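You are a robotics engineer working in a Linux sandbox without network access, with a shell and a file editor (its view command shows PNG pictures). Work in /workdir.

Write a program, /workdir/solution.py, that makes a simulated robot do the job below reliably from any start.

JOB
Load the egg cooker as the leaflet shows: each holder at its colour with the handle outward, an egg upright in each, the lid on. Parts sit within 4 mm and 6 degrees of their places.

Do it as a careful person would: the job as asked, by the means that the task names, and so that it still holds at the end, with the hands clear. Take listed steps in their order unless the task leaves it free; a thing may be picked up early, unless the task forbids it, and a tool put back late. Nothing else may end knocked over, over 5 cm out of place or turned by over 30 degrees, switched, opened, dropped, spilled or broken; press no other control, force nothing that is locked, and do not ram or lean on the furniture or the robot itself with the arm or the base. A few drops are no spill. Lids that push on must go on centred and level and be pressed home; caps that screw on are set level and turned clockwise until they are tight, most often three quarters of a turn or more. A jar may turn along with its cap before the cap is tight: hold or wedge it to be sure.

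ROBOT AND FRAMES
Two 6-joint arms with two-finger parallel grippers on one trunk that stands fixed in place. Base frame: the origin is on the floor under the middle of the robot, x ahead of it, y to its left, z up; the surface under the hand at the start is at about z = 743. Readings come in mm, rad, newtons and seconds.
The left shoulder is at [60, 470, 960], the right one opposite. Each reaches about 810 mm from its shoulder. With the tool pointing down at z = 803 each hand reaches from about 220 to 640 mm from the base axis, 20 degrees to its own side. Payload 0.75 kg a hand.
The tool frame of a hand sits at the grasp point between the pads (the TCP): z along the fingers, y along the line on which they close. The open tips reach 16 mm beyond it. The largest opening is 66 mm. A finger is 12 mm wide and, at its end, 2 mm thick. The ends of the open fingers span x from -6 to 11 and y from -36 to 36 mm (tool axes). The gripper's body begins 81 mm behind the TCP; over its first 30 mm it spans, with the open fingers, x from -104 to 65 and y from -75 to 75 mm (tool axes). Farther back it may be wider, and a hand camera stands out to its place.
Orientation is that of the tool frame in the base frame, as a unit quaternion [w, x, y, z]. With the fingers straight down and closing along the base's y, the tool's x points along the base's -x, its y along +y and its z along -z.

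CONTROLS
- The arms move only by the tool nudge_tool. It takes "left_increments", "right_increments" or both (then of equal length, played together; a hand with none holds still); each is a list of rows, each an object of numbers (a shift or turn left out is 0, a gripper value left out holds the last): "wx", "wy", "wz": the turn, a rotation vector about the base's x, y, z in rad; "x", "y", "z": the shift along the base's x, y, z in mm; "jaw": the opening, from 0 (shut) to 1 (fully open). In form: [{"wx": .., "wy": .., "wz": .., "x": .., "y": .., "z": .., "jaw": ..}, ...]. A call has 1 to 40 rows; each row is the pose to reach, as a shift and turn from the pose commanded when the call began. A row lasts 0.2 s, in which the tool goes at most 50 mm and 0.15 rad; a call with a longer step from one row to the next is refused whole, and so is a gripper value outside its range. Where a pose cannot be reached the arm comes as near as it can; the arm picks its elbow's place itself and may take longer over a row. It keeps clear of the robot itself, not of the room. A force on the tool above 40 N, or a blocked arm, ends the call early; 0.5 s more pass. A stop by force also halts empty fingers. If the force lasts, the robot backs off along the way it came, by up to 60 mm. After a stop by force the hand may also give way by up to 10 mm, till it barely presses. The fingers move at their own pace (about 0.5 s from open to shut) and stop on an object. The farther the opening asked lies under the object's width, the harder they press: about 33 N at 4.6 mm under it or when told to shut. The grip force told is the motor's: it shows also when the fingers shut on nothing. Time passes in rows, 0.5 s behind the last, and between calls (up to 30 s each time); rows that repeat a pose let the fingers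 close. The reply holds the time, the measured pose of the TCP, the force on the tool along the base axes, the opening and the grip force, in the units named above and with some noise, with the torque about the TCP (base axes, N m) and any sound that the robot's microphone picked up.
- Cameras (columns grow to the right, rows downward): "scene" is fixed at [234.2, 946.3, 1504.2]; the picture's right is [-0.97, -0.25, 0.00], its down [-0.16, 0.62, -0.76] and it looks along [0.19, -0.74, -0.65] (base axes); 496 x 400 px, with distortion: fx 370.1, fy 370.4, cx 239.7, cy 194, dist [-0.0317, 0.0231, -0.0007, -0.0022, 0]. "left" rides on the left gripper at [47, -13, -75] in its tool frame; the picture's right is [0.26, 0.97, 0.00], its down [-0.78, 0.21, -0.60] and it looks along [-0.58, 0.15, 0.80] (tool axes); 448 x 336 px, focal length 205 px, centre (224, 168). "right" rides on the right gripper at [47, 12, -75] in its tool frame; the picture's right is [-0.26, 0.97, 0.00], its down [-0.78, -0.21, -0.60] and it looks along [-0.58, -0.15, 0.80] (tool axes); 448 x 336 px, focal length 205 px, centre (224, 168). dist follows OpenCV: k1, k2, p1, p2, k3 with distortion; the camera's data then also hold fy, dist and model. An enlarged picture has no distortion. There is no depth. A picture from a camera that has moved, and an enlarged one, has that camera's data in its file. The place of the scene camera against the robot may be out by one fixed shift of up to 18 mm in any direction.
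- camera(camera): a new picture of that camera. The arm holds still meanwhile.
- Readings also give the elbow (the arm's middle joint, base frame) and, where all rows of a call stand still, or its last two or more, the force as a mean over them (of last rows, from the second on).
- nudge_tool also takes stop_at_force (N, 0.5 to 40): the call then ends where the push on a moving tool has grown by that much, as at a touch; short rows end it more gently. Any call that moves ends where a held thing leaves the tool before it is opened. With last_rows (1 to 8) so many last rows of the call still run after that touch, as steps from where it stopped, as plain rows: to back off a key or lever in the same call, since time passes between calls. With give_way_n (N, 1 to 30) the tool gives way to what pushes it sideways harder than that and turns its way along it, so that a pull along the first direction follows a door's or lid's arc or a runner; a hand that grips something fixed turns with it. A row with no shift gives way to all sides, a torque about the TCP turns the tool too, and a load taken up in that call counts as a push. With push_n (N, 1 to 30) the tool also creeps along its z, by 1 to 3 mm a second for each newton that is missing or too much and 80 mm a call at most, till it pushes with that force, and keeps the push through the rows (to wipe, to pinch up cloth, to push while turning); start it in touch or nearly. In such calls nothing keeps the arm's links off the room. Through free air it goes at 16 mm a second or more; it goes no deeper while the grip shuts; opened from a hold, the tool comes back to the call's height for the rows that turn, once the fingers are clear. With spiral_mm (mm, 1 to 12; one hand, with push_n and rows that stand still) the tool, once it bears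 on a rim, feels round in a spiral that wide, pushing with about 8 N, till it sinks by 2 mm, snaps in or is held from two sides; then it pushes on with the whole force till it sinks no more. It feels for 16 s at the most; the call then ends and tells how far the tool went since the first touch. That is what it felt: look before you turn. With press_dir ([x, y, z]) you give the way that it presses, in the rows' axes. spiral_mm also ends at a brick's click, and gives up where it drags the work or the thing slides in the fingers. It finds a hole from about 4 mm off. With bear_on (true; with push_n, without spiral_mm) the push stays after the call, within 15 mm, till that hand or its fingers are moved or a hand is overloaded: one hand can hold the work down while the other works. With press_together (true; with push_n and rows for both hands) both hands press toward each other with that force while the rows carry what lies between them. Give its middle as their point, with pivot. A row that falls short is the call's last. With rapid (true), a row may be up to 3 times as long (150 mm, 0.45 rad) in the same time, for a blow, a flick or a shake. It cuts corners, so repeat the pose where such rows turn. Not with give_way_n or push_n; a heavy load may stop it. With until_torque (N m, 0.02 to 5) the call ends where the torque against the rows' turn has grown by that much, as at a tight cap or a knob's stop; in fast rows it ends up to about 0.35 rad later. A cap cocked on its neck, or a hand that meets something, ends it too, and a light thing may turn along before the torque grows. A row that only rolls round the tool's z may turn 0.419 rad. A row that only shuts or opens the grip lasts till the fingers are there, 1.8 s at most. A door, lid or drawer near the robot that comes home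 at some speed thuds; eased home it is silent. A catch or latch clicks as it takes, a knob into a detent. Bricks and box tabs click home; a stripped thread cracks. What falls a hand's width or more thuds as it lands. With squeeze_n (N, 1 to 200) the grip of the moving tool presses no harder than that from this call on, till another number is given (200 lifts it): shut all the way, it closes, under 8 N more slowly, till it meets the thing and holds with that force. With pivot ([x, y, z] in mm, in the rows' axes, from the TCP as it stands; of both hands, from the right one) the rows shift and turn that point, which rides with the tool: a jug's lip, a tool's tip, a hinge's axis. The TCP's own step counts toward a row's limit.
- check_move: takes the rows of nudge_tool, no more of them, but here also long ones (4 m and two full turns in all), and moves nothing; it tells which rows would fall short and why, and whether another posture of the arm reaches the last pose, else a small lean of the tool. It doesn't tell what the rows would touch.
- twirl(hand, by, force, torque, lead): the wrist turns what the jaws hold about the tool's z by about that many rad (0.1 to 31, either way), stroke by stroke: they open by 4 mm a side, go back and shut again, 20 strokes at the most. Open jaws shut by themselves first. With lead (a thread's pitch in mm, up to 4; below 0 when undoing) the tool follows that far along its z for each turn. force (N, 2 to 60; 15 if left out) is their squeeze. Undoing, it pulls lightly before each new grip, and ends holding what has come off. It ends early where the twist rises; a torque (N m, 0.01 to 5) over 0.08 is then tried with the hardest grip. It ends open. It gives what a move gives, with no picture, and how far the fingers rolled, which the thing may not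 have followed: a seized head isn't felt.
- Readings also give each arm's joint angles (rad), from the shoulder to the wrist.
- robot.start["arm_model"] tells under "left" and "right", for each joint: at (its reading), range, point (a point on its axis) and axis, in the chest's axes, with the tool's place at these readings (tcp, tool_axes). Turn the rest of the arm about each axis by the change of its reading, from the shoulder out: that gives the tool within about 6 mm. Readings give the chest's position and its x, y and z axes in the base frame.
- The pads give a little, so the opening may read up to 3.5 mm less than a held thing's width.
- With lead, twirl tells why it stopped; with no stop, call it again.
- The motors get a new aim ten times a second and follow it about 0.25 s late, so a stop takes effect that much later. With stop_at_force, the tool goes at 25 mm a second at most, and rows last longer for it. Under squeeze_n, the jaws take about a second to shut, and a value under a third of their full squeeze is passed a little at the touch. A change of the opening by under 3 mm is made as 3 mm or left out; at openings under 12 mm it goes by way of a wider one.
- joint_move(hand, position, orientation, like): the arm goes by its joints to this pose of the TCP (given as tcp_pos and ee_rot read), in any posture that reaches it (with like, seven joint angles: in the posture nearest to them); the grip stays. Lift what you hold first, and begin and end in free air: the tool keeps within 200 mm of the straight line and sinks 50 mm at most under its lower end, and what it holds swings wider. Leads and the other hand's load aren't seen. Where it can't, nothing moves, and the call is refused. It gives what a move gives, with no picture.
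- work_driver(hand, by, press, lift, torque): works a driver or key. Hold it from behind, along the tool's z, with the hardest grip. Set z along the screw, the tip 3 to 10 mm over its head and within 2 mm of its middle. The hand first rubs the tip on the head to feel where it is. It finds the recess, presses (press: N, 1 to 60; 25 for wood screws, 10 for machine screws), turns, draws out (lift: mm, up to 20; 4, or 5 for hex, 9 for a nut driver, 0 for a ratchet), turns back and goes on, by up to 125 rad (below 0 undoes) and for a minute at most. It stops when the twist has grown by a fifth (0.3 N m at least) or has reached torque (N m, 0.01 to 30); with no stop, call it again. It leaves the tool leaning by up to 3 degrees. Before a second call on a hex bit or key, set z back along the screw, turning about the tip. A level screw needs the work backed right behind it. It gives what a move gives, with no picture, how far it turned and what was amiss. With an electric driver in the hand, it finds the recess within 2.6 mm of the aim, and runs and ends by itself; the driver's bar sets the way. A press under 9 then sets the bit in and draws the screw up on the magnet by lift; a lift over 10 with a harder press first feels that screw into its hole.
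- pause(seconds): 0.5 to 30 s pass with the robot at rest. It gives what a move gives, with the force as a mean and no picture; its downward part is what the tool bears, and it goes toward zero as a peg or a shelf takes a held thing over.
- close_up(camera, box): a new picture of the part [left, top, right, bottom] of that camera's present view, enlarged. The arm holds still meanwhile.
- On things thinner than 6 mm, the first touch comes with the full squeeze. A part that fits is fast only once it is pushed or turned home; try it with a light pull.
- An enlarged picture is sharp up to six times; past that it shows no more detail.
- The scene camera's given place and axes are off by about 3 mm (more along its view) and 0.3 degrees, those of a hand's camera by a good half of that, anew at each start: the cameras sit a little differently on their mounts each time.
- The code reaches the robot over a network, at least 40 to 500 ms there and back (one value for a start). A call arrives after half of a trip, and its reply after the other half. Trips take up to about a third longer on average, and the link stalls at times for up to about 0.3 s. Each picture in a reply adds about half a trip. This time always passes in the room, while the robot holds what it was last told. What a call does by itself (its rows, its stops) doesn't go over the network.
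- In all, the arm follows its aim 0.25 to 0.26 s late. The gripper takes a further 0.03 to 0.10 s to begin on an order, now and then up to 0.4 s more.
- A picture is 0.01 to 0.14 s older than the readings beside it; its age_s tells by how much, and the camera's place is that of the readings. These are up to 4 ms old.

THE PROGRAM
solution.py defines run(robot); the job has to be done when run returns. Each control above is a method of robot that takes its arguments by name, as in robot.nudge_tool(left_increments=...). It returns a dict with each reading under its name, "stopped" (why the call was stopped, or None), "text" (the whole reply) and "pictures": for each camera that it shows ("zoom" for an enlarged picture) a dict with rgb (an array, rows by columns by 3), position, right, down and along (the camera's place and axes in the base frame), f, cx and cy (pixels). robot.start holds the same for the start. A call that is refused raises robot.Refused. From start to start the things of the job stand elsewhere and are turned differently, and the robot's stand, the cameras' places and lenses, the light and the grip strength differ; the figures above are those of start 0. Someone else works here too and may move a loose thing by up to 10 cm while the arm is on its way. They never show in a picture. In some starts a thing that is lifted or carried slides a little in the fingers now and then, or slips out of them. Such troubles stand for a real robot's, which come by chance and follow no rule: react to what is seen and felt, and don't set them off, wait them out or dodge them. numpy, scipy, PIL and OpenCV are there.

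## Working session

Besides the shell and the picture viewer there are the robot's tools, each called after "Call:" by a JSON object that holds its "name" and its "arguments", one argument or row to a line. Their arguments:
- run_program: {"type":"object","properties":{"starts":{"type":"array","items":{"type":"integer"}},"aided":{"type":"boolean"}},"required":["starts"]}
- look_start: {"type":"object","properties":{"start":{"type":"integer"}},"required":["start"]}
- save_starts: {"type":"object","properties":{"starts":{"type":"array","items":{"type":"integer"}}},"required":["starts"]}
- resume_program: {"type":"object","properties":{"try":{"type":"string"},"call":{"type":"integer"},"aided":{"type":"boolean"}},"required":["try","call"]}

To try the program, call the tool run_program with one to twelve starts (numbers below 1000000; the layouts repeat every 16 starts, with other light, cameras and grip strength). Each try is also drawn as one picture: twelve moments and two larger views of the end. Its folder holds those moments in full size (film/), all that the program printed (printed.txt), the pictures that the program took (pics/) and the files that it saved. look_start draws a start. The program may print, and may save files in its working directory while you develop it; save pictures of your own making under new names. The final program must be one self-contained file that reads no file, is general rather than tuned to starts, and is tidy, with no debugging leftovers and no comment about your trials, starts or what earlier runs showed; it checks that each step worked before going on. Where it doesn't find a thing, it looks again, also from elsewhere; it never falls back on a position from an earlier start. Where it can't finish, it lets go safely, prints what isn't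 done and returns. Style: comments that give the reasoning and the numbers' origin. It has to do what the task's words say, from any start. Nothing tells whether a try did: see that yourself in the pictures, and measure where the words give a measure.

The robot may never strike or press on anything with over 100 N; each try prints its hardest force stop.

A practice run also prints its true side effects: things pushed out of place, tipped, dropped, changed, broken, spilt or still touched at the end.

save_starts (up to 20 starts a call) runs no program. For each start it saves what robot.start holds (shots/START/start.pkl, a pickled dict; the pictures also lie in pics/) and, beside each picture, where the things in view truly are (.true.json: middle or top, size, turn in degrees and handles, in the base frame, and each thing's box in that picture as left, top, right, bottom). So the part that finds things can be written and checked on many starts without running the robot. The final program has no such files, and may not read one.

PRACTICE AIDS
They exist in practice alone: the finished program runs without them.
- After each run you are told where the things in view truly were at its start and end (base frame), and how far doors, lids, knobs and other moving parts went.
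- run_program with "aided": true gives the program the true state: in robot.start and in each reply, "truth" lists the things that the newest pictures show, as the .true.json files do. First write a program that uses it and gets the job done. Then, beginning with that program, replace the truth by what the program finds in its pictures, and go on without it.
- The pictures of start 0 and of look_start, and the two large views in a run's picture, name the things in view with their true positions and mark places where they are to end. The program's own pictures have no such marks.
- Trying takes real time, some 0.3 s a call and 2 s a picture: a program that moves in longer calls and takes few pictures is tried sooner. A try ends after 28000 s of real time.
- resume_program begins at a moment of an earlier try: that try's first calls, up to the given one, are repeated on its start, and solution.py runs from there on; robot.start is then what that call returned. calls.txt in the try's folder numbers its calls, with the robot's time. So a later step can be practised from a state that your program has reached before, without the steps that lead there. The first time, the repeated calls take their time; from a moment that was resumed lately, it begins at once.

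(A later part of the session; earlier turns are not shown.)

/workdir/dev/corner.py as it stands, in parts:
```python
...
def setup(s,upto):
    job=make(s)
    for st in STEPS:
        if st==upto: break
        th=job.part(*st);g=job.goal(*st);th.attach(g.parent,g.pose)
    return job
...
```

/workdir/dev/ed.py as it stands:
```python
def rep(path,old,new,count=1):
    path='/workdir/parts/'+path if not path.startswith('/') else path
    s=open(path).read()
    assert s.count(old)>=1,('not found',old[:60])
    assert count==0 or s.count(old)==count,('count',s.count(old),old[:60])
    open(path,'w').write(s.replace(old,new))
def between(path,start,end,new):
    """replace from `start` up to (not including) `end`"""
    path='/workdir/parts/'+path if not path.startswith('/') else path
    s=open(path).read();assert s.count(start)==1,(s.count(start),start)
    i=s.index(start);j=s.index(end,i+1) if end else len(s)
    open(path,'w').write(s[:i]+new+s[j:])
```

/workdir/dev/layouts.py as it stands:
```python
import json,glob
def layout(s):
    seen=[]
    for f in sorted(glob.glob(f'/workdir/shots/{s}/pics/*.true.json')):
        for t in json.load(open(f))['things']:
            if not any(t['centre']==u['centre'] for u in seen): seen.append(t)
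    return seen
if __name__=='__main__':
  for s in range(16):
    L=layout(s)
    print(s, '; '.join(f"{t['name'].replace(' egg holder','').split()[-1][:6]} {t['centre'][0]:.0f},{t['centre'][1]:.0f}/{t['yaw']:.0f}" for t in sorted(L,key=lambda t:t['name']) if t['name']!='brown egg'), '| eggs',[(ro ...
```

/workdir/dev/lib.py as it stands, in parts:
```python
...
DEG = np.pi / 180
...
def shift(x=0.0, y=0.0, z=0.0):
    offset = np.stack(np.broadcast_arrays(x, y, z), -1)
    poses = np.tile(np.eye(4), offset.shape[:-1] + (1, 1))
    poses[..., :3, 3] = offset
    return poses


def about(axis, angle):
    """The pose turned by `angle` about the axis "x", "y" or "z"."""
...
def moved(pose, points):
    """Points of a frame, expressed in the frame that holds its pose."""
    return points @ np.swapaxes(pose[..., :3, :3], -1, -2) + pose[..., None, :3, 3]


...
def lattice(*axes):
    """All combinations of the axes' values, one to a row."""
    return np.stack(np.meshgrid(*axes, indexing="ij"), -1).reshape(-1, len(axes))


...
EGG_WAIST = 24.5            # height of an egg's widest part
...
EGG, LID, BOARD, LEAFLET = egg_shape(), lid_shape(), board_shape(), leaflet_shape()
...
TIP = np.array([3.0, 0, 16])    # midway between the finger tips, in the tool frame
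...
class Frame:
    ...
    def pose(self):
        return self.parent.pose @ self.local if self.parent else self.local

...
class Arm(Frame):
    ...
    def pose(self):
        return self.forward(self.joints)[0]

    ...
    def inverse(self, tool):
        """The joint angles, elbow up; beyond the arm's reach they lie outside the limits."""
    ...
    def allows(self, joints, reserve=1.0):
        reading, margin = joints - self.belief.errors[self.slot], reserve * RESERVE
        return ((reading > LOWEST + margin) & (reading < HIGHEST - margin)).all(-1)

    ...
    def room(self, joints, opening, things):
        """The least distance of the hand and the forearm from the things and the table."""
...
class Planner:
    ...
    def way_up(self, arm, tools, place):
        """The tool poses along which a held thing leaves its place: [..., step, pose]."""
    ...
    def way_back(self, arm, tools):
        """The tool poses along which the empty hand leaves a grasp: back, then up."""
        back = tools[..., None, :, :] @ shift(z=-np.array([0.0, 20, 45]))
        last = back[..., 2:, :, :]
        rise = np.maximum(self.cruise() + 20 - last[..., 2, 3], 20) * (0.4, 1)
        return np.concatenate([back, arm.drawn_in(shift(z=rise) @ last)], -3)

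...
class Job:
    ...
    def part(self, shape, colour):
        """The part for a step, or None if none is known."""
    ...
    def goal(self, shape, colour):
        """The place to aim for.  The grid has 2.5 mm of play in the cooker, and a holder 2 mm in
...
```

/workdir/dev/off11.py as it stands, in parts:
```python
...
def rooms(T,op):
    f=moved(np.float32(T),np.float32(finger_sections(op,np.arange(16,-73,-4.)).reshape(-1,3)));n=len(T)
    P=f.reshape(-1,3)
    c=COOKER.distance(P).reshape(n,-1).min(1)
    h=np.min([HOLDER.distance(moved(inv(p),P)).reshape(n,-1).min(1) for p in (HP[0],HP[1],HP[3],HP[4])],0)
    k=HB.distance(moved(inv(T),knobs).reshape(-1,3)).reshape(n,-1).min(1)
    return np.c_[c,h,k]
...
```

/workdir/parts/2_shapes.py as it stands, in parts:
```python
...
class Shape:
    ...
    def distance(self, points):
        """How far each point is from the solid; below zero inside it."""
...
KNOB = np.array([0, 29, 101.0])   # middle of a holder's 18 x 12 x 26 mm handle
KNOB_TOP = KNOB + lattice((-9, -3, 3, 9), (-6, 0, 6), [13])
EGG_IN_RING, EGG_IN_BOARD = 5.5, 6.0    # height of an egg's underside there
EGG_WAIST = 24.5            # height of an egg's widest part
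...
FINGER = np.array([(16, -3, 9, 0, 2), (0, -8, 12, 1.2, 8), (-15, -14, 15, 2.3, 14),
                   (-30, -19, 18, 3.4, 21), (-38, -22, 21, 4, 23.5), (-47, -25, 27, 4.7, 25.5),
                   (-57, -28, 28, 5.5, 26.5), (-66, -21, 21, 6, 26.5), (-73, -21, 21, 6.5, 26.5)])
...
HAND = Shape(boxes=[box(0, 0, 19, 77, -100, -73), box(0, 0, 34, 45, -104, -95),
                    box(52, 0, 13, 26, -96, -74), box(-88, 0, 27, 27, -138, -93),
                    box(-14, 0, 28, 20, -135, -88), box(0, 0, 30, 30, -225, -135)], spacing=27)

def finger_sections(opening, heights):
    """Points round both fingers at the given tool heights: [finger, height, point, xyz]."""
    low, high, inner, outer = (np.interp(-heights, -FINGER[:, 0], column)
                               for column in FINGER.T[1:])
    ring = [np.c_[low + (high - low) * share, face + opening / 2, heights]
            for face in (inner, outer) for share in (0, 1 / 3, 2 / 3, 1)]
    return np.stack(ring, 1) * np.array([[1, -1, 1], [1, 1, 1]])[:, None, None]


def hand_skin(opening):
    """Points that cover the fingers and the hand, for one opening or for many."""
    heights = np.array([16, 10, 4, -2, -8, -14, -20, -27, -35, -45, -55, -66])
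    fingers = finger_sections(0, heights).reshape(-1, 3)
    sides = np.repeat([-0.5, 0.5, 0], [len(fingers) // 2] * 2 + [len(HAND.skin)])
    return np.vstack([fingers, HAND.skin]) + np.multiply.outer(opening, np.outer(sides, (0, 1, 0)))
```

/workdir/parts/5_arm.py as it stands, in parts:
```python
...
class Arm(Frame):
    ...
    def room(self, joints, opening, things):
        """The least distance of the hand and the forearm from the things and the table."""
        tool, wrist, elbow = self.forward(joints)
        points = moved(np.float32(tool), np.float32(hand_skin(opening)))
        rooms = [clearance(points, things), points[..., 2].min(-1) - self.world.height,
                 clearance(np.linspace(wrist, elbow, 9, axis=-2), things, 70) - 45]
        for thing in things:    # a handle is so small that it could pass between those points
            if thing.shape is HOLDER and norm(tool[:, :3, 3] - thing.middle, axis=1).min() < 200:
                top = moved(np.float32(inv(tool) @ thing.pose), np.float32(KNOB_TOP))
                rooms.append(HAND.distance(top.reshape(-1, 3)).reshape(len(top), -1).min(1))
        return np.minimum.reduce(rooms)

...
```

```bash
cd /workdir/dev && export OMP_NUM_THREADS=1 && grep -h "put costs" ../runs/02[2-7]*/log.txt ../runs/02[2-7]*/printed.txt | awk '{print int($NF)}' | sort -n | uniq -c; cat > corner2.py <<'EOF'
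from corner import *
np.set_printoptions(precision=1,suppress=True,linewidth=200)
for s in map(int,sys.argv[1:]):
    step=(EGG,'green');job=setup(s,step);th=job.part(*step);place=job.goal(*step);pl=job.planner;arm=job.arms[0]
    others=[o for o in pl.others(th) if norm(o.middle-place.pose[:3,3])<200]
    print(s)
    for beyond in (1,-3):
        az,lean,roll=lattice(np.r_[40:145:5,220:325:5],np.arange(-45,46,3),np.arange(-30,31,3)).T*DEG
        tools=place.pose@shift(z=EGG_WAIST)@about('z',az)@about('x',roll)@about('y',np.pi+lean)@shift(0,0,beyond)@shift(*-TIP)
        j=arm.inverse(tools);idx=np.flatnonzero(arm.allows(j)&arm.allows(arm.inverse(shift(z=16)@tools)))
        r=np.concatenate([arm.room(j[p],49,others) for p in np.array_split(idx,1+len(idx)//2000)])
        for k in idx[np.argsort(-r)[:7]]:
            T=tools[k]
            back=arm.room(arm.inverse(pl.way_back(arm,T)),49,others)
            up=arm.room(arm.inverse(pl.way_up(arm,T,place)),49,others)
            up43=arm.room(arm.inverse(pl.way_up(arm,T,place)),43,others)
            fine=arm.room(arm.inverse(T@shift(z=-np.arange(0,61,10.))),49,others)
            who=[(str(o),round(float(arm.room(j[k][None],49,[o])[0]),1)) for o in others]
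            print(f" b{beyond} az {az[k]/DEG:.0f} lean {lean[k]/DEG:.0f} roll {roll[k]/DEG:.0f} back {back} up {up} up43 {up43[:4]} fine {fine}",[w for w in who if w[1]<4])
EOF
python3 corner2.py 14 7 3
```

```text
    138 0
      4 1
      4 2
      4 3
      3 4
      2 5
      2 6
      1 7
      2 8
14
 b1 az 255 lean -12 roll -15 back [-0.1 -4.6 -5.   1.8 25. ] up [-0.1 -0.9 -4.2  0.9  6.  24.2 25. ] up43 [ 0.1 -3.7 -3.4  1.6] fine [-0.1 -2.6 -4.6 -5.1 -5.6 -4.8 -2.9] [('cooker', 2.7), ('holder grid', 1.4), ('yellow holder', 1.5), ('green holder', -0.1)]
 b1 az 250 lean -12 roll -15 back [-0.5 -4.9 -4.9  1.4 25. ] up [-0.5 -3.6 -5.2 -1.4  2.8 24.1 25. ] up43 [-0.2 -5.4 -5.8 -1.3] fine [-0.5 -2.6 -4.9 -5.2 -5.7 -4.8 -4.5] [('cooker', 2.7), ('holder grid', 1.6), ('yellow holder', -0.2), ('green holder', -0.5)]
 b1 az 105 lean -15 roll 30 back [-0.6 -1.8  1.1  4.3 21.8] up [-0.6  2.  -2.7 -5.2  6.  22.  25. ] up43 [-0.8  0.5 -0.3 -5.9] fine [-0.6 -0.8 -1.8 -0.6  1.1  1.7  6.9] [('cooker', 2.0), ('holder grid', -0.6), ('yellow holder', -0.1), ('green holder', -0.6)]
 b1 az 255 lean -12 roll -18 back [-0.7 -5.3 -4.   2.9 25. ] up [-0.7 -3.5  0.3  5.3 11.  25.  25. ] up43 [-1.  -5.6 -0.6  5.7] fine [-0.7 -3.2 -5.3 -5.5 -5.4 -4.  -3.7] [('holder grid', 1.9), ('yellow holder', 1.0), ('green holder', -0.7)]
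 b1 az 110 lean -18 roll 30 back [-0.9 -3.1 -1.3  2.3 23.2] up [-0.9  1.6 -0.6 -4.2  5.5 22.5 25. ] up43 [-1.   0.1 -2.8 -3.9] fine [-0.9 -1.1 -3.1 -1.8 -1.3 -3.   5. ] [('cooker', -0.9), ('holder grid', -0.4), ('yellow holder', -0.3), ('green holder', -0.6)]
 b1 az 80 lean 6 roll 21 back [-0.9 -4.7 -2.6  8.2 25. ] up [-0.9 -4.7 -3.8  2.1  9.8 24.5 25. ] up43 [-1.4 -5.3 -3.3  2.1] fine [-0.9 -4.4 -4.7 -5.  -3.3 -0.9  1.7] [('holder grid', 1.6), ('yellow holder', 0.8), ('green holder', -0.9)]
 b1 az 250 lean -15 roll -9 back [-0.9 -2.2 -3.3 -0.7 25. ] up [-0.9  0.8 -2.7 -2.9  1.7 21.2 25. ] up43 [-3.3 -1.3 -5.1 -2.9] fine [-0.9 -1.6 -2.2 -2.2 -2.2 -3.2 -4.2] [('cooker', -0.5), ('holder grid', 1.6), ('yellow holder', 1.6), ('green holder', -0.9)]
 b-3 az 255 lean -12 roll -21 back [ 0.6 -4.8 -3.8  3.4 25. ] up [ 0.6 -6.   1.   9.4 17.4 25.  25. ] up43 [-0.1 -5.3  1.7  9.7] fine [ 0.6 -4.9 -4.8 -4.5 -5.4 -2.9 -0.7] [('holder grid', 0.8), ('yellow holder', 0.9), ('green holder', 0.6)]
 b-3 az 255 lean -12 roll -18 back [ 0.4 -5.7 -4.3  2.5 25. ] up [ 0.4 -4.9  0.2  6.2 12.4 25.  25. ] up43 [ 0.  -5.9  0.9  6.4] fine [ 0.4 -4.  -5.7 -5.  -4.2 -3.4 -2.3] [('holder grid', 1.5), ('yellow holder', 1.2), ('green holder', 0.4)]
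 b-3 az 70 lean 9 roll 21 back [ 0.2 -3.4 -3.7  5.3 25. ] up [ 0.2 -5.1 -3.6  1.5  7.6 25.  25. ] up43 [-0.8 -6.  -1.9  1.2] fine [ 0.2 -1.7 -3.4 -4.6 -5.2 -2.3  0.9] [('holder grid', 1.0), ('yellow holder', 2.1), ('green holder', 0.2)]
 b-3 az 75 lean 9 roll 24 back [ 0.2 -3.9 -2.6  6.6 25. ] up [ 0.2 -5.9 -2.4  7.8 18.3 25.  25. ] up43 [-0.3 -5.4 -1.7  7.7] fine [ 0.2 -1.9 -3.9 -5.1 -5.  -2.   0.9] [('holder grid', 1.2), ('yellow holder', 0.2), ('green holder', 0.6)]
 b-3 az 255 lean -12 roll -24 back [-0.  -3.1 -2.7  4.5 25. ] up [-0.  -5.3  1.7 10.2 20.7 25.  25. ] up43 [-0.7 -4.6  2.4 10.4] fine [-0.  -3.  -3.1 -5.4 -4.6 -2.7  0.1] [('holder grid', 1.3), ('yellow holder', 0.7), ('green holder', -0.0)]
 b-3 az 250 lean -15 roll -24 back [-0.1 -3.6 -4.2  1.8 25. ] up [-0.1 -4.4 -0.6  7.9 18.6 25.  25. ] up43 [-0.9 -3.3  0.3  8.2] fine [-0.1 -0.8 -3.6 -5.1 -5.4 -2.9 -0.2] [('holder grid', 1.5), ('yellow holder', -0.0), ('green holder', -0.1)]
 b-3 az 250 lean -15 roll -9 back [-0.2 -0.9 -3.  -0.4 25. ] up [-0.2  0.4 -3.2 -2.   2.9 25.  25. ] up43 [-3.  -1.3 -5.4 -1.2] fine [-0.2 -0.9 -0.9 -2.2 -3.1 -4.  -4.5] [('cooker', 0.9), ('yellow holder', 1.6), ('green holder', -0.2)]
7
 b1 az 270 lean -3 roll -15 back [ 0.8 -5.5  1.2  8.3 25. ] up [ 0.8 -5.4 -4.3  1.9 10.2 25.  25. ] up43 [-0.8 -2.9 -4.3  2.7] fine [ 0.8 -4.8 -5.5 -4.3 -1.5  0.9  4. ] [('cooker', 2.5), ('holder grid', 1.7), ('yellow holder', 0.8), ('green holder', 0.9)]
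 b1 az 265 lean -6 roll -12 back [ 0.  -5.   0.9  8.2 25. ] up [ 0.  -3.3 -1.2  5.5  8.6 23.6 25. ] up43 [-0.8 -2.2 -1.4  5.2] fine [ 0.  -4.2 -5.  -3.   0.1  2.2  3.3] [('cooker', 0.0), ('holder grid', 1.4), ('yellow holder', 1.3), ('green holder', 2.1)]
 b1 az 255 lean -12 roll -15 back [-0.1 -4.6 -5.   1.8 25. ] up [-0.1 -0.9 -0.3  8.  19.3 25.  25. ] up43 [ 0.1 -3.7 -1.1  7.6] fine [-0.1 -2.6 -4.6 -5.1 -5.6 -4.8 -2.9] [('cooker', 2.7), ('holder grid', 1.4), ('yellow holder', 1.5), ('green holder', -0.1)]
 b1 az 85 lean 3 roll 15 back [-0.2 -4.3 -0.2  8.3 25. ] up [-0.2 -5.1 -2.6  1.5  9.1 25.  25. ] up43 [-1.7 -5.3 -2.9  2.1] fine [-0.2 -4.5 -4.3 -2.7 -1.7  0.2  3.4] [('cooker', 2.1), ('holder grid', 1.3), ('yellow holder', -0.2), ('green holder', -0.1)]
 b1 az 75 lean 6 roll 12 back [-0.2 -1.9 -3.3  3.4 25. ] up [-0.2  0.7 -2.3  0.3  4.3 23.4 25. ] up43 [-1.  -2.1 -5.1 -1.9] fine [-0.2 -1.5 -1.9 -4.1 -4.8 -3.3  0.8] [('cooker', -0.2), ('holder grid', 1.2), ('yellow holder', 3.2), ('green holder', -0.2)]
 b1 az 260 lean -6 roll -12 back [-0.3 -2.2  0.2  3.9 25. ] up [-0.3  2.2  0.2  1.8  4.3 23.4 25. ] up43 [-1.4 -0.6 -1.6  1. ] fine [-0.3 -0.2 -2.2 -2.   0.1  1.6  2.8] [('cooker', -0.2), ('holder grid', 1.2), ('yellow holder', 2.6), ('green holder', -0.3)]
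 b1 az 80 lean 6 roll 18 back [-0.3 -5.3 -1.8  7.4 25. ] up [-0.3 -2.  -0.7  8.7 17.3 25.  25. ] up43 [-1.3 -4.7 -0.2  7.9] fine [-0.3 -3.8 -5.3 -5.8 -3.6 -1.7  1.3] [('holder grid', 1.7), ('yellow holder', 0.0), ('green holder', -0.3)]
 b-3 az 75 lean 6 roll 15 back [ 0.9 -5.5 -2.4  6.5 25. ] up [ 0.9 -3.  -3.2  2.7  8.3 25.  25. ] up43 [ 0.2 -3.7 -3.5  2.8] fine [ 0.9 -2.6 -5.5 -5.1 -3.  -0.2  1.3] [('cooker', 3.7), ('holder grid', 3.4), ('yellow holder', 3.7), ('green holder', 0.9)]
 b-3 az 250 lean -9 roll -12 back [ 0.9 -4.2 -3.   3.2 25. ] up [ 0.9 -1.5 -2.7  1.9  4.7 25.  25. ] up43 [-0.1 -4.3 -1.7  1.9] fine [ 0.9 -4.  -4.2 -5.6 -4.  -1.7 -0.9] [('cooker', 1.5), ('yellow holder', 0.9), ('green holder', 0.9)]
 b-3 az 255 lean -12 roll -21 back [ 0.6 -4.8 -3.8  3.4 25. ] up [ 0.6 -6.   1.   9.4 20.4 25.  25. ] up43 [-0.1 -5.3  1.7  9.7] fine [ 0.6 -4.9 -4.8 -4.5 -5.4 -2.9 -0.7] [('holder grid', 0.8), ('yellow holder', 0.9), ('green holder', 0.6)]
 b-3 az 270 lean -3 roll -15 back [ 0.6 -5.3  1.   9.2 25. ] up [ 0.6 -5.6 -3.   3.4 10.3 25.  25. ] up43 [-1.9 -4.  -2.2  5.1] fine [ 0.6 -5.8 -5.3 -4.6  1.2  3.4  4.8] [('holder grid', 3.8), ('yellow holder', 0.6), ('green holder', 1.0)]
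 b-3 az 80 lean 6 roll 15 back [ 0.5 -3.7 -2.4  7.6 25. ] up [ 0.5 -2.7 -0.3  6.6 13.7 25.  25. ] up43 [-0.  -3.2 -0.9  5.7] fine [ 0.5 -3.3 -3.7 -5.3 -3.   0.1  1.6] [('cooker', 3.8), ('holder grid', 3.4), ('yellow holder', 0.7), ('green holder', 0.5)]
 b-3 az 275 lean 3 roll -24 back [ 0.5 -2.5  4.7  9.  24.5] up [ 0.5 -4.1  0.3  4.3 12.6 25.  25. ] up43 [ 0.2 -4.3  0.5  4.6] fine [ 0.5  0.3 -2.5 -0.3  0.1  5.7  7.8] [('holder grid', 1.3), ('yellow holder', 0.5), ('green holder', 1.0), ('white holder', 2.1)]
 b-3 az 255 lean -9 roll -12 back [ 0.4 -3.7 -2.8  4.4 25. ] up [ 0.4  0.4  1.1  5.4  9.8 25.  25. ] up43 [-0.3 -1.8  1.6  5. ] fine [ 0.4 -1.4 -3.7 -4.2 -4.  -1.4 -0.5] [('cooker', 1.5), ('green holder', 0.4)]
3
 b1 az 255 lean -12 roll -15 back [-0.1 -4.6 -5.   1.8 25. ] up [-0.1 -0.9 -0.3  8.  19.3 25.  25. ] up43 [ 0.1 -3.7 -1.1  7.6] fine [-0.1 -2.6 -4.6 -5.1 -5.6 -4.8 -2.9] [('cooker', 2.7), ('holder grid', 1.4), ('yellow holder', 1.5), ('green holder', -0.1)]
 b1 az 85 lean 3 roll 15 back [-0.2 -4.3 -0.2  9.  25. ] up [-0.2 -5.1 -1.9  2.8 11.1 23.8 25. ] up43 [-1.7 -5.3 -2.1  3.1] fine [-0.2 -4.5 -4.3 -2.7 -1.7  0.2  3.4] [('cooker', 2.1), ('holder grid', 1.3), ('yellow holder', -0.2), ('green holder', -0.1)]
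 b1 az 105 lean -24 roll 30 back [-0.3  5.3  5.8 18.  25. ] up [-0.3  2.8  7.2  8.3 12.1 23.2 25. ] up43 [-0.6  3.1  7.2  9. ] fine [-0.3 -0.2  5.3  5.3  5.5  6.2 13.1] [('holder grid', -0.1), ('egg', 3.7), ('yellow holder', 2.8), ('green holder', -0.3)]
 b1 az 110 lean -24 roll 30 back [-0.3  2.7  9.8 10.9 25. ] up [-0.3  0.6  2.6  3.5 14.2 21.3 25. ] up43 [-0.7 -0.2  3.4  4.4] fine [-0.3 -0.2  2.7  6.7  8.7 11.  13.4] [('holder grid', -0.1), ('yellow holder', 0.6), ('green holder', -0.3)]
 b1 az 80 lean 6 roll 18 back [-0.3 -5.3 -1.8  7.4 25. ] up [-0.3 -2.  -0.7  8.7 19.4 25.  25. ] up43 [-1.3 -4.7 -0.2  7.9] fine [-0.3 -3.8 -5.3 -5.8 -3.6 -1.7  1.3] [('holder grid', 1.7), ('yellow holder', 0.0), ('green holder', -0.3)]
 b1 az 75 lean 6 roll 18 back [-0.3 -5.5 -1.8  7.1 25. ] up [-0.3 -3.8 -1.2  7.1 15.1 25.  25. ] up43 [-1.3 -4.6 -0.4  7.4] fine [-0.3 -3.6 -5.5 -5.7 -3.4 -1.4  1.6] [('holder grid', 1.6), ('yellow holder', 3.4), ('green holder', -0.3)]
 b1 az 70 lean 6 roll 18 back [-0.3 -5.4 -3.9  6.5 25. ] up [-0.3 -4.2 -1.4  3.7 10.5 25.  25. ] up43 [-1.1 -4.5 -0.5  4.6] fine [-0.3 -3.6 -5.4 -3.9 -3.  -1.5  1.5] [('holder grid', 1.8), ('yellow holder', 2.8), ('green holder', -0.3)]
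 b-3 az 70 lean 6 roll 15 back [ 1.  -5.4 -2.3  5.5 25. ] up [ 1.  -3.3 -3.2  1.8  6.8 25.  25. ] up43 [ 0.1 -5.4 -4.   1.1] fine [ 1.  -2.5 -5.4 -5.3 -3.  -2.2  1.2] [('cooker', 3.8), ('holder grid', 3.4), ('green holder', 1.0)]
 b-3 az 105 lean -15 roll 21 back [ 0.9 -1.7  4.7 10.3 24.5] up [ 0.9 -5.5 -2.8 -0.9 11.5 24.5 25. ] up43 [ 1.1 -5.8 -3.1  0.4] fine [ 0.9 -4.4 -1.7 -0.1  3.4  5.6  9.3] [('holder grid', 0.9), ('yellow holder', 1.3), ('green holder', 1.3)]
 b-3 az 75 lean 6 roll 15 back [ 0.9 -5.5 -2.4  6.5 25. ] up [ 0.9 -3.  -3.2  4.1 10.7 25.  25. ] up43 [ 0.2 -3.7 -2.8  3.9] fine [ 0.9 -2.6 -5.5 -5.1 -3.  -0.2  1.3] [('cooker', 3.7), ('holder grid', 3.4), ('yellow holder', 3.7), ('green holder', 0.9)]
 b-3 az 250 lean -9 roll -12 back [ 0.9 -4.2 -3.   2.9 25. ] up [ 0.9 -1.5 -3.7  2.3  5.1 25.  25. ] up43 [-0.1 -4.3 -2.7  1.7] fine [ 0.9 -4.  -4.2 -5.6 -4.  -1.7 -0.9] [('cooker', 1.5), ('yellow holder', 0.9), ('green holder', 0.9)]
 b-3 az 270 lean 3 roll -21 back [ 0.8  3.2  9.1 15.5 25. ] up [ 0.8  2.1  6.8 11.1 16.  25.  25. ] up43 [ 0.8  2.1  6.8 11.3] fine [ 0.8  2.6  3.2  5.1  6.9 11.9 14.2] [('holder grid', 1.6), ('yellow holder', 0.8), ('green holder', 2.1)]
 b-3 az 255 lean -12 roll -21 back [ 0.6 -4.8 -3.8  3.4 25. ] up [ 0.6 -6.   1.   9.4 20.4 25.  25. ] up43 [-0.1 -5.3  1.7  9.7] fine [ 0.6 -4.9 -4.8 -4.5 -5.4 -2.9 -0.7] [('holder grid', 0.8), ('yellow holder', 0.9), ('green holder', 0.6)]
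 b-3 az 95 lean -6 roll 21 back [ 0.6 -2.1  2.7  9.5 25. ] up [ 0.6 -5.9  0.   3.5 14.4 25.  25. ] up43 [ 0.4 -5.7  0.3  4.5] fine [ 0.6 -2.7 -2.1 -0.   2.3  3.4  6.3] [('holder grid', 1.2), ('yellow holder', 1.2), ('green holder', 0.6)]
```

```bash
cd /workdir && export OMP_NUM_THREADS=1 && cat > /tmp/e.py <<'EOF'
import sys; sys.path.insert(0,'/workdir/dev')
from ed import *
rep('2_shapes.py',"KNOB_TOP = KNOB + lattice((-9, -3, 3, 9), (-6, 0, 6), [13])\n",
"""HANDLE = np.vstack([KNOB + lattice((-8, 0, 8), (-5, 5), (-12, -4, 4, 12)),     # 1 mm deep in it
                    lattice((-5, 5), [24], np.arange(24, 88, 8))])
""")
between('2_shapes.py','def finger_sections(opening, heights):','def hand_skin','''def finger_bounds(heights):
    return [np.interp(-heights, -FINGER[:, 0], column) for column in FINGER.T[1:]]


def finger_sections(opening, heights):
    """Points round both fingers at the given tool heights: [finger, height, point, xyz]."""
    low, high, inner, outer = finger_bounds(heights)
    ring = [np.c_[low + (high - low) * share, face + opening / 2, heights]
            for face in (inner, outer) for share in (0, 1 / 3, 2 / 3, 1)]
    return np.stack(ring, 1) * np.array([[1, -1, 1], [1, 1, 1]])[:, None, None]


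def hand_distance(points, opening):
    """How far each set of points in the tool frame is from the fingers and the hand."""
    x, y, z = np.moveaxis(points, -1, 0)
    low, high, inner, outer = finger_bounds(z)
    y = np.abs(y) - np.reshape(opening, (-1, 1)) / 2
    gaps = np.array([np.maximum(low - x, x - high), np.maximum(inner - y, y - outer), z - TIP[2]])
    fingers = norm(np.maximum(gaps, 0), axis=0) + np.minimum(gaps.max(0), 0)
    return np.minimum(np.where(z < FINGER[-1, 0], np.inf, fingers),
                      HAND.distance(points.reshape(-1, 3)).reshape(z.shape)).min(1)


''')
rep('5_arm.py','''                top = moved(np.float32(inv(tool) @ thing.pose), np.float32(KNOB_TOP))
                rooms.append(HAND.distance(top.reshape(-1, 3)).reshape(len(top), -1).min(1))
''','''                rooms.append(hand_distance(moved(inv(tool) @ thing.pose, HANDLE), opening) - 1)
''')
rep('5_arm.py','a handle is so small that','a handle is so slim that')
EOF
python3 /tmp/e.py && python3 build.py lib && cd dev && cat > corner3.py <<'EOF'
from corner import *
np.set_printoptions(precision=1,suppress=True,linewidth=200)
for s in map(int,sys.argv[1:]):
    step=(EGG,'green');job=setup(s,step);th=job.part(*step);place=job.goal(*step);pl=job.planner
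    others=[o for o in pl.others(th) if norm(o.middle-place.pose[:3,3])<140]
    print(s)
    for beyond,rise,gap,res in [(1,0,6,1),(-3,0,6,1),(-6,0,6,1),(-6,0,4,1),(-6,0,6,.3),(-3,6,6,1),(-6,6,6,1)]:
      for arm in job.arms:
        az,lean,roll=lattice(np.r_[0:360:5],np.arange(-45,46,3),np.arange(-36,37,3)).T*DEG
        tools=place.pose@shift(z=EGG_WAIST+rise)@about('z',az)@about('x',roll)@about('y',np.pi+lean)@shift(0,0,beyond)@shift(*-TIP)
        j=arm.inverse(tools);idx=np.flatnonzero(arm.allows(j,res)&arm.allows(arm.inverse(shift(z=16-rise)@tools),res))
        if not len(idx): continue
        T=tools[idx];W=np.concatenate([T[:,None]@shift(z=-np.array([0,10,20,32,45.])),pl.way_up(arm,T,place)[:,1:4]],1)
        J=arm.inverse(W);r=np.full(len(idx),25.)
        for k in range(J.shape[1]):
            al=np.flatnonzero(r>-4)
            for p in np.array_split(al,1+len(al)//2000):
                if len(p): r[p]=np.minimum(r[p],arm.room(J[p,k],43+gap*(k<5),others))
        for small in (True,False):
          m=(np.abs(roll[idx])<19*DEG)==small
          if not m.any(): continue
          i=np.flatnonzero(m)[r[m].argmax()];k=idx[i]
          if r[i]<-4: continue
          who=[(str(o),round(float(arm.room(J[i],43+gap*(np.arange(8)<5),[o]).min()),1)) for o in others]
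          print(f" {arm.side[0]} b{beyond} rise{rise} gap{gap} res{res}: {r[i]:.1f} az {az[k]/DEG:.0f} lean {lean[k]/DEG:.0f} roll {roll[k]/DEG:.0f}",arm.room(J[i],43+gap*(np.arange(8)<5),others),[w for w in who if w[1]<3],flush=True)
EOF
(timeout 570 python3 corner3.py 14 15 > /tmp/c14.txt &) ; timeout 570 python3 corner3.py 7 3 > /tmp/c7.txt; sleep 5; cat /tmp/c14.txt /tmp/c7.txt
```

```text
14
 l b1 rise0 gap6 res1: -1.9 az 270 lean 0 roll -27 [-1.9 -1.7 -1.9 -1.8 -1.2 -1.8  2.4  1.8] [('holder grid', -0.6), ('yellow holder', -1.9), ('green holder', -1.8), ('white holder', 1.3)]
 r b1 rise0 gap6 res1: -3.5 az 15 lean -24 roll 0 [-3.5 -2.1 -1.  -0.2  2.6 -3.3 -2.  -2.1] [('cooker', -3.5), ('green holder', -3.3)]
 l b-3 rise0 gap6 res1: -3.8 az 255 lean -21 roll 0 [-3.8 -0.9 -0.8  0.8  4.   2.1  0.1 -0.2] [('cooker', -3.8), ('yellow holder', -2.0), ('green holder', -0.2)]
 l b-3 rise0 gap6 res1: -1.4 az 90 lean -6 roll 33 [-1.4  1.5  2.5  5.9  9.4  0.2  5.2  4.5] [('holder grid', -0.8), ('yellow holder', -1.4), ('green holder', -0.7)]
 r b-3 rise0 gap6 res1: -2.5 az 10 lean -30 roll 6 [-2.5 -2.  -1.4  1.   2.9 -2.2 -0.1 -1. ] [('cooker', -2.5), ('green holder', -2.2)]
 l b-6 rise0 gap6 res1: -2.2 az 265 lean -24 roll -3 [-2.2 -0.1  2.8  4.8  8.4  3.8  6.1  9. ] [('cooker', -2.2), ('yellow holder', -1.8)]
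 l b-6 rise0 gap6 res1: 0.1 az 90 lean -6 roll 33 [ 0.1  1.5  2.9  6.2 10.   0.6  5.8  5.3] [('holder grid', 1.2), ('yellow holder', 0.1), ('green holder', 0.1)]
 r b-6 rise0 gap6 res1: -2.2 az 265 lean -24 roll -3 [-2.2 -0.1  2.8  4.8  8.4  3.8  2.  10.8] [('cooker', -2.2), ('yellow holder', -1.8)]
 l b-6 rise0 gap4 res1: -1.6 az 265 lean -21 roll -3 [-1.6  0.9  3.7  5.8  9.6  4.1  2.3  2.8] [('cooker', -1.4), ('yellow holder', -1.6), ('green holder', 2.8)]
 l b-6 rise0 gap4 res1: -0.4 az 90 lean -6 roll 33 [-0.4  1.5  2.9  6.2  9.9  0.6  5.8  5.3] [('holder grid', 2.0), ('yellow holder', 0.1), ('green holder', -0.4)]
 r b-6 rise0 gap4 res1: -1.8 az 265 lean -24 roll -3 [-1.8  0.8  3.   5.5  8.4  3.8  2.  10.8] [('cooker', -1.8), ('yellow holder', -1.8)]
 l b-6 rise0 gap6 res0.3: -2.0 az 85 lean 18 roll 3 [-2.   0.   2.9  5.   9.3  4.1 -0.3 -0.4] [('cooker', -2.0), ('yellow holder', -1.1), ('green holder', -0.4)]
 l b-6 rise0 gap6 res0.3: 0.5 az 90 lean -6 roll 30 [0.7 1.9 2.9 4.9 8.2 0.8 0.5 1.2] [('holder grid', 0.9), ('yellow holder', 0.5), ('green holder', 0.7)]
 r b-6 rise0 gap6 res0.3: -2.2 az 265 lean -24 roll -3 [-2.2 -0.1  2.8  4.8  8.4  3.8  2.  10.8] [('cooker', -2.2), ('yellow holder', -1.8)]
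 l b-3 rise6 gap6 res1: -1.1 az 260 lean -21 roll -3 [-1.1 -1.  -0.4  1.8  5.9  2.9  0.6  2.7] [('cooker', -0.8), ('yellow holder', -1.1), ('green holder', 2.7)]
 l b-3 rise6 gap6 res1: 1.3 az 85 lean -6 roll 36 [ 1.3  6.9  9.8 13.5 17.3  6.4  7.2  8.1] [('green holder', 1.3)]
 r b-3 rise6 gap6 res1: -1.4 az 270 lean -24 roll -6 [-1.4  1.1  2.2  4.5  8.9  4.2  0.7  6.9] [('cooker', -1.4), ('yellow holder', -0.2)]
 l b-6 rise6 gap6 res1: -1.0 az 260 lean -27 roll -3 [-1.  -1.  -0.2  2.3  6.   3.1  2.7  8.3] [('cooker', -0.8), ('yellow holder', -1.0)]
 l b-6 rise6 gap6 res1: 3.7 az 85 lean -6 roll 36 [ 3.7  8.  11.2 14.4 18.2  6.9  8.   9.3] []
 r b-6 rise6 gap6 res1: -1.0 az 260 lean -27 roll -3 [-1.  -1.  -0.2  2.3  6.   3.1  2.8 10.3] [('cooker', -0.8), ('yellow holder', -1.0)]
15
 l b1 rise0 gap6 res1: -0.2 az 270 lean 3 roll -18 [-0.2  2.4  2.9  3.6  6.1  1.9  2.2  5.9] [('holder grid', 2.0), ('yellow holder', 1.9), ('green holder', -0.2)]
 l b1 rise0 gap6 res1: -0.3 az 105 lean -24 roll 30 [-0.3 -0.2  5.6  5.6  6.2  3.1  4.8  2.4] [('holder grid', -0.2), ('yellow holder', 2.4), ('green holder', -0.3)]
 l b-3 rise0 gap6 res1: 2.1 az 270 lean 3 roll -18 [2.1 2.6 3.2 4.  8.4 2.1 2.5 7.8] [('holder grid', 2.6), ('yellow holder', 2.1), ('green holder', 2.1)]
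 l b-3 rise0 gap6 res1: 1.1 az 270 lean 3 roll -21 [ 1.1  2.6  3.2  3.9  9.1  2.   8.1 11.8] [('holder grid', 1.6), ('yellow holder', 1.1), ('green holder', 2.1)]
 r b-3 rise0 gap6 res1: -3.3 az 10 lean -30 roll 3 [-2.8 -3.3 -1.7 -0.1  1.8 -3.  -0.2 -1.5] [('cooker', -3.3), ('green holder', -3.0)]
 l b-6 rise0 gap6 res1: 2.3 az 270 lean 3 roll -18 [ 2.3  2.8  3.3  4.3 10.7  2.3  2.7  8.1] [('yellow holder', 2.3), ('green holder', 2.3)]
 l b-6 rise0 gap6 res1: 1.9 az 90 lean -9 roll 24 [ 1.9  6.5  8.1 11.1 15.4  5.   6.2  7.3] [('holder grid', 1.9)]
 r b-6 rise0 gap6 res1: -2.9 az 10 lean -27 roll 0 [-2.9 -1.4 -1.1  1.1  4.7 -2.7 -2.4 -1.2] [('cooker', -2.9), ('green holder', -2.7)]
 l b-6 rise0 gap4 res1: 2.3 az 270 lean 3 roll -18 [ 2.3  2.8  3.3  4.3 10.7  2.3  2.7  8.1] [('yellow holder', 2.3), ('green holder', 2.3)]
 l b-6 rise0 gap4 res1: 2.8 az 90 lean -9 roll 24 [ 2.8  6.5  8.1 11.1 15.4  5.   6.2  7.3] [('holder grid', 2.8)]
 r b-6 rise0 gap4 res1: -2.7 az 10 lean -27 roll 0 [-2.7 -1.2 -1.1  1.3  4.7 -2.7 -2.4 -1.2] [('cooker', -2.7), ('green holder', -2.7)]
 l b-6 rise0 gap6 res0.3: 2.3 az 270 lean 3 roll -18 [ 2.3  2.8  3.3  4.3 10.7  2.3  2.7  8.1] [('yellow holder', 2.3), ('green holder', 2.3)]
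 l b-6 rise0 gap6 res0.3: 1.9 az 90 lean -9 roll 24 [ 1.9  6.5  8.1 11.1 15.4  5.   6.2  7.3] [('holder grid', 1.9)]
 r b-6 rise0 gap6 res0.3: -2.7 az 265 lean -27 roll -3 [-2.7 -1.   1.   3.4  6.2  3.1 -1.2  4.9] [('cooker', -2.7), ('yellow holder', -1.8)]
 l b-3 rise6 gap6 res1: 2.0 az 270 lean 3 roll -18 [ 2.   2.5  3.1  5.4 11.6  2.   2.   8.3] [('yellow holder', 2.0), ('green holder', 2.3)]
 l b-3 rise6 gap6 res1: 4.8 az 85 lean -9 roll 27 [ 4.8  9.1 12.3 16.4 20.7  8.2  8.7 10.2] []
 r b-3 rise6 gap6 res1: -1.9 az 10 lean -33 roll 6 [-1.9 -1.1 -0.2  1.   6.6 -1.9  1.2 -1.4] [('cooker', -1.7), ('green holder', -1.9)]
 l b-6 rise6 gap6 res1: 2.2 az 270 lean 3 roll -18 [ 2.2  2.8  3.3  5.8 12.6  2.2  2.5  8.6] [('yellow holder', 2.2), ('green holder', 2.6)]
 l b-6 rise6 gap6 res1: 6.7 az 85 lean -9 roll 27 [ 6.7 10.5 13.7 17.1 21.9  9.3  9.7 11. ] []
7
 l b1 rise0 gap6 res1: -1.5 az 255 lean -9 roll -9 [-1.2 -0.2 -1.  -1.5 -1.3 -1.2 -1.1  1.2] [('cooker', -1.2), ('holder grid', 2.0), ('yellow holder', -0.5), ('green holder', -1.5)]
 l b1 rise0 gap6 res1: -1.8 az 90 lean -6 roll 30 [-1.8  1.1  2.2  3.4  6.8 -0.1  2.4  1.3] [('holder grid', -0.8), ('yellow holder', -1.8), ('green holder', 0.2)]
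 l b-3 rise0 gap6 res1: -1.5 az 255 lean -9 roll -9 [-0.2 -0.5 -1.3 -0.7 -1.  -1.5 -1.3  1.4] [('cooker', -0.2), ('yellow holder', -1.3), ('green holder', -1.5)]
 l b-3 rise0 gap6 res1: -0.8 az 90 lean -6 roll 30 [-0.8  1.5  2.6  4.   7.4  0.3  3.   2. ] [('holder grid', 0.7), ('yellow holder', 0.3), ('green holder', -0.8)]
 l b-6 rise0 gap6 res1: -0.6 az 270 lean -9 roll -6 [-0.6  1.   1.6  3.8  7.8  5.3  4.3  6.5] [('cooker', -0.6), ('yellow holder', 0.7)]
 l b-6 rise0 gap6 res1: 0.7 az 90 lean -6 roll 30 [0.7 1.9 2.9 4.9 8.2 0.8 3.2 3.9] [('holder grid', 0.9), ('yellow holder', 0.7), ('green holder', 0.7)]
 l b-6 rise0 gap4 res1: -0.4 az 265 lean -9 roll -6 [-0.3 -0.3 -0.4  2.6  6.2  2.9  1.7  4.4] [('cooker', 0.1), ('yellow holder', -0.4)]
 l b-6 rise0 gap4 res1: 0.7 az 90 lean -6 roll 30 [0.7 1.9 2.9 4.5 8.  0.8 3.2 3.9] [('holder grid', 1.9), ('yellow holder', 0.7), ('green holder', 0.9)]
 l b-6 rise0 gap6 res0.3: -0.5 az 90 lean 6 roll 6 [-0.5  1.   1.7  4.   7.9  5.6  1.9  2.3] [('cooker', -0.5), ('yellow holder', 1.0), ('green holder', 2.3)]
 l b-6 rise0 gap6 res0.3: 0.7 az 90 lean -6 roll 30 [0.7 1.9 2.9 4.9 8.2 0.8 3.2 3.9] [('holder grid', 0.9), ('yellow holder', 0.7), ('green holder', 0.7)]
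 l b-3 rise6 gap6 res1: -0.5 az 280 lean -12 roll -9 [-0.5  0.4  1.3  4.   8.3  5.   7.3 17. ] [('cooker', -0.5), ('yellow holder', -0.2)]
 l b-3 rise6 gap6 res1: 1.1 az 90 lean -9 roll 36 [ 1.1  6.1  8.1 11.4 15.3  4.6  4.9  4. ] [('yellow holder', 2.9), ('green holder', 1.1)]
 l b-6 rise6 gap6 res1: 0.6 az 285 lean -6 roll -9 [ 0.6  1.5  2.8  5.9 10.8  7.   7.1 13.5] [('cooker', 0.6), ('yellow holder', 1.2)]
 l b-6 rise6 gap6 res1: 3.5 az 90 lean -9 roll 36 [ 3.5  6.6  9.2 12.3 16.3  5.   5.5  4.8] []
3
 l b1 rise0 gap6 res1: -1.9 az 270 lean 0 roll -18 [-1.8 -1.8 -1.8 -1.9  0.9 -1.8  1.7  7.1] [('holder grid', 2.1), ('yellow holder', -1.9), ('green holder', -1.8)]
 l b1 rise0 gap6 res1: -0.3 az 105 lean -24 roll 30 [-0.3 -0.2  5.6  5.6  6.2  3.1  7.5  9. ] [('holder grid', -0.2), ('yellow holder', 2.8), ('green holder', -0.3)]
 l b-3 rise0 gap6 res1: -1.9 az 270 lean 0 roll -18 [-1.9 -1.9 -1.7 -1.5  4.3 -1.9  2.   8.5] [('holder grid', 2.8), ('yellow holder', -1.9), ('green holder', -1.8)]
 l b-3 rise0 gap6 res1: 1.1 az 270 lean 3 roll -21 [ 1.1  2.6  3.2  3.9  9.1  2.   6.8 11.3] [('holder grid', 1.6), ('yellow holder', 1.1), ('green holder', 2.1)]
 r b-3 rise0 gap6 res1: -3.3 az 10 lean -30 roll 3 [-2.8 -3.3 -1.7 -0.1  1.8 -3.  -0.8 -1.6] [('cooker', -3.3), ('green holder', -3.0)]
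 l b-6 rise0 gap6 res1: -1.3 az 260 lean -18 roll -3 [-1.3 -1.3 -0.9  1.   5.1  2.6 -0.2 -0.2] [('cooker', -1.3), ('yellow holder', -1.3), ('green holder', -0.2)]
 l b-6 rise0 gap6 res1: 1.9 az 90 lean -9 roll 24 [ 1.9  6.5  8.1 11.1 15.4  5.   7.9  9.4] [('holder grid', 1.9)]
 r b-6 rise0 gap6 res1: -2.0 az 85 lean 18 roll 3 [-2.   0.   2.9  5.   9.3  4.1  4.7 13.4] [('cooker', -2.0), ('yellow holder', -1.1)]
 l b-6 rise0 gap4 res1: -1.2 az 260 lean -18 roll -3 [-1.2 -0.3  0.1  2.   6.1  2.6 -0.2 -0.2] [('cooker', -1.2), ('yellow holder', -1.2), ('green holder', -0.2)]
 l b-6 rise0 gap4 res1: 2.8 az 90 lean -9 roll 24 [ 2.8  6.5  8.1 11.1 15.4  5.   7.9  9.4] [('holder grid', 2.8)]
 r b-6 rise0 gap4 res1: -1.4 az 265 lean -18 roll -3 [-1.4  1.2  3.9  6.   9.7  4.2  2.5 10.7] [('cooker', -1.4), ('yellow holder', -1.1)]
 l b-6 rise0 gap6 res0.3: 1.6 az 270 lean 3 roll -18 [ 2.3  2.8  3.3  4.3 10.7  2.3  1.6  7.8] [('yellow holder', 1.6), ('green holder', 2.3)]
 l b-6 rise0 gap6 res0.3: 1.9 az 90 lean -9 roll 24 [ 1.9  6.5  8.1 11.1 15.4  5.   7.9  9.4] [('holder grid', 1.9)]
 r b-6 rise0 gap6 res0.3: -1.3 az 260 lean -18 roll -3 [-1.3 -1.3 -0.9  1.   5.1  2.6 -0.4  8.2] [('cooker', -1.3), ('yellow holder', -1.3)]
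 l b-3 rise6 gap6 res1: -1.0 az 260 lean -18 roll -3 [-1.  -1.  -0.3  1.9  6.4  3.1 -0.9  0.3] [('cooker', -0.7), ('yellow holder', -1.0), ('green holder', 0.3)]
 l b-3 rise6 gap6 res1: 4.8 az 85 lean -9 roll 27 [ 4.8  9.1 12.3 16.4 20.7  8.2 11.8 13.8] []
 r b-3 rise6 gap6 res1: -1.1 az 260 lean -21 roll -3 [-1.1 -1.  -0.4  1.8  5.9  2.9  4.2 13.5] [('cooker', -0.8), ('yellow holder', -1.1)]
 l b-6 rise6 gap6 res1: -0.2 az 150 lean -45 roll 0 [-0.2  0.3  1.9  2.6  4.8  3.4  7.6  8.5] [('yellow holder', -0.2), ('white holder', 2.6)]
 l b-6 rise6 gap6 res1: 6.7 az 85 lean -9 roll 27 [ 6.7 10.5 13.7 17.1 21.9  9.3 12.9 14.9] []
 r b-6 rise6 gap6 res1: -0.6 az 265 lean -18 roll -3 [-0.6  2.1  3.9  6.9 10.6  6.   3.6  9.6] [('cooker', -0.6), ('yellow holder', 2.7)]
```

```bash
cd /workdir/dev && export OMP_NUM_THREADS=1 && cat > /tmp/q.py <<'EOF'
import sys; sys.path.insert(0,'/workdir/dev')
from layouts import layout
import numpy as np,os
S=sorted(map(int,os.listdir('/workdir/shots')),key=lambda s:(s%16,s))
for s in S:
    L=layout(s);out=[]
    for t in L:
        c=np.array(t['centre'],float);n=t['name']
        if 'egg holder' in n:
            y=np.radians(t['yaw']);c=c+24*np.array([-np.sin(y),np.cos(y),0])+(0,0,44)
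        if 'board' in n or 'leaf' in n: continue
        d=min(np.linalg.norm(c-(60,470*k,960)) for k in (1,-1))
        if d>735: out.append(f"{n.replace(' egg holder','').split()[-1]} {d:.0f} ({c[0]:.0f},{c[1]:.0f})")
    g=[t['centre'][:2] for t in L if 'grid' in t['name']]
    print(s%16,s,g,out)
EOF
python3 /tmp/q.py
```

```text
0 0 [[564.0, 351.0]] ['egg 765 (774,-271)']
0 16 [[564.0, 351.0]] ['egg 765 (774,-271)']
1 1 [[568.0, 422.0]] []
1 17 [[568.0, 422.0]] []
2 2 [[782.0, 425.0]] ['grid 748 (782,425)', 'egg 765 (773,-265)', 'egg 755 (778,-331)']
2 18 [[782.0, 425.0]] ['grid 747 (782,425)', 'egg 765 (773,-265)', 'egg 754 (778,-331)']
2 34 [[779.0, 325.0]] ['grid 761 (779,325)', 'egg 745 (770,-365)', 'egg 743 (775,-431)']
3 3 [[552.0, 350.0]] []
3 19 [[552.0, 350.0]] []
4 4 [[691.0, 413.0]] ['egg 753 (783,-377)']
4 20 [[691.0, 413.0]] ['egg 754 (783,-377)']
5 5 [[784.0, 405.0]] ['grid 751 (784,405)']
5 21 [[784.0, 405.0]] ['grid 753 (784,405)']
5 37 [[783.0, 355.0]] ['grid 759 (783,355)']
6 6 [[747.0, 425.0]] ['egg 749 (774,-363)']
6 22 [[747.0, 425.0]] ['egg 746 (774,-363)']
6 38 [[747.0, 425.0]] ['egg 747 (774,-363)']
7 7 [[809.0, 417.0]] ['grid 774 (809,417)', 'white 855 (772,10)', 'egg 770 (779,-264)']
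7 23 [[762.0, 470.0]] ['white 789 (725,62)', 'egg 744 (732,-212)']
7 39 [[762.0, 470.0]] ['white 791 (725,62)', 'egg 747 (732,-212)']
7 55 [[809.0, 417.0]] ['grid 774 (809,417)', 'white 855 (772,10)', 'egg 770 (779,-264)']
7 71 [[762.0, 470.0]] ['white 791 (725,62)', 'egg 747 (732,-212)']
7 87 [[762.0, 470.0]] ['white 789 (725,62)', 'egg 745 (732,-212)']
7 103 [[809.0, 417.0]] ['grid 777 (809,417)', 'white 857 (772,10)', 'egg 773 (779,-264)']
7 500007 [[815.0, 517.0]] ['grid 779 (815,517)', 'white 810 (777,110)', 'egg 808 (785,-164)']
8 8 [[718.0, 465.0]] []
8 24 [[718.0, 465.0]] []
9 9 [[521.0, 484.0]] ['red 767 (690,51)', 'egg 767 (730,-152)']
9 25 [[521.0, 484.0]] ['red 766 (690,51)', 'egg 765 (730,-152)']
10 10 [[749.0, 289.0]] ['grid 739 (749,289)']
10 26 [[749.0, 289.0]] ['grid 738 (749,289)']
11 11 [[729.0, 399.0]] []
11 27 [[675.0, 302.0]] []
12 12 [[745.0, 417.0]] ['egg 739 (753,-293)']
12 28 [[745.0, 417.0]] ['egg 743 (753,-293)']
13 13 [[769.0, 363.0]] ['grid 744 (769,363)']
13 29 [[769.0, 363.0]] ['grid 743 (769,363)']
14 14 [[762.0, 314.0]] ['grid 745 (762,314)']
14 30 [[762.0, 314.0]] ['grid 747 (762,314)']
15 15 [[659.0, 376.0]] ['white 749 (654,-29)']
15 31 [[659.0, 376.0]] ['white 750 (654,-29)']
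15 1007 [[659.0, 376.0]] ['white 749 (654,-29)']
```

```bash
cd /workdir && export OMP_NUM_THREADS=1 && cat > /tmp/q.py <<'EOF'
import numpy as np
a=np.linspace(0,2*np.pi,2000)
r=21.37*np.abs(np.sin(a))**1.07*(1+.15*np.cos(a))*np.sign(np.sin(a));z=28.5*(1-np.cos(a))
for h,b in [(0,5),(1.5,2.5),(2,-1),(3,-3),(4,-4.5),(4.5,-5)]:
  out=[]
  for roll in (0,12,18,24,30,36):
    R=np.radians(roll);y=r*np.cos(R)+(z-24.5-h)*np.sin(R);t=-r*np.sin(R)+(z-24.5-h)*np.cos(R)
    m=t>=-b;lean=(t+b)*0.075
    i=np.argmax(np.where(m,y-lean,-99));j=np.argmax(np.where(m,-y-lean,-99))
    def ang(k):
        n=np.array([t[k+1]-t[k-1],-(y[k+1]-y[k-1])]);n/=np.linalg.norm(n);d=np.array([y[i]-y[j],t[i]-t[j]]);d/=np.linalg.norm(d)
        return np.degrees(np.arccos(abs(n@d)))
    out.append(f"r{roll}: w{(y-lean)[i]+(-y-lean)[j]:.1f} off{((y-lean)[i]-(-y-lean)[j])/2:.1f} ang{ang(i):.0f}/{ang(j):.0f} lowz{z[j]:.0f}")
  print(h,b,*out,sep=' | ')
EOF
python3 /tmp/q.py
```

```text
0 | 5 | r0: w42.6 off-0.0 ang4/4 lowz22 | r12: w43.0 off-0.1 ang9/1 lowz16 | r18: w43.5 off-0.1 ang12/3 lowz14 | r24: w44.2 off0.1 ang15/6 lowz12 | r30: w45.2 off0.3 ang17/8 lowz10 | r36: w46.4 off0.6 ang19/10 lowz8
1.5 | 2.5 | r0: w43.1 off0.0 ang2/2 lowz24 | r12: w43.5 off-0.3 ang6/3 lowz19 | r18: w43.9 off-0.4 ang8/6 lowz17 | r24: w44.6 off-0.4 ang11/9 lowz14 | r30: w45.6 off-0.4 ang13/12 lowz12 | r36: w46.8 off-0.2 ang15/14 lowz10
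2 | -1 | r0: w42.9 off0.0 ang5/5 lowz28 | r12: w43.3 off-0.2 ang0/9 lowz23 | r18: w43.8 off-0.2 ang3/11 lowz21 | r24: w44.4 off-0.2 ang6/13 lowz18 | r30: w45.3 off-0.2 ang8/17 lowz16 | r36: w46.5 off-0.0 ang11/19 lowz14
3 | -3 | r0: w42.1 off0.0 ang10/10 lowz31 | r12: w42.6 off-0.1 ang4/14 lowz26 | r18: w43.1 off-0.1 ang1/16 lowz24 | r24: w43.8 off-0.2 ang2/18 lowz21 | r30: w44.7 off-0.2 ang5/19 lowz19 | r36: w45.9 off-0.1 ang7/22 lowz16
4 | -4.5 | r0: w41.1 off0.0 ang13/13 lowz33 | r12: w41.6 off-0.1 ang7/19 lowz29 | r18: w42.2 off-0.1 ang4/21 lowz26 | r24: w42.9 off-0.1 ang1/23 lowz24 | r30: w43.9 off-0.2 ang2/24 lowz21 | r36: w45.1 off-0.1 ang4/25 lowz19
4.5 | -5 | r0: w40.6 off0.0 ang15/15 lowz34 | r12: w41.1 off-0.1 ang9/20 lowz30 | r18: w41.7 off-0.1 ang6/22 lowz27 | r24: w42.5 off-0.1 ang3/24 lowz25 | r30: w43.5 off-0.2 ang0/26 lowz22 | r36: w44.7 off-0.2 ang3/27 lowz20
```

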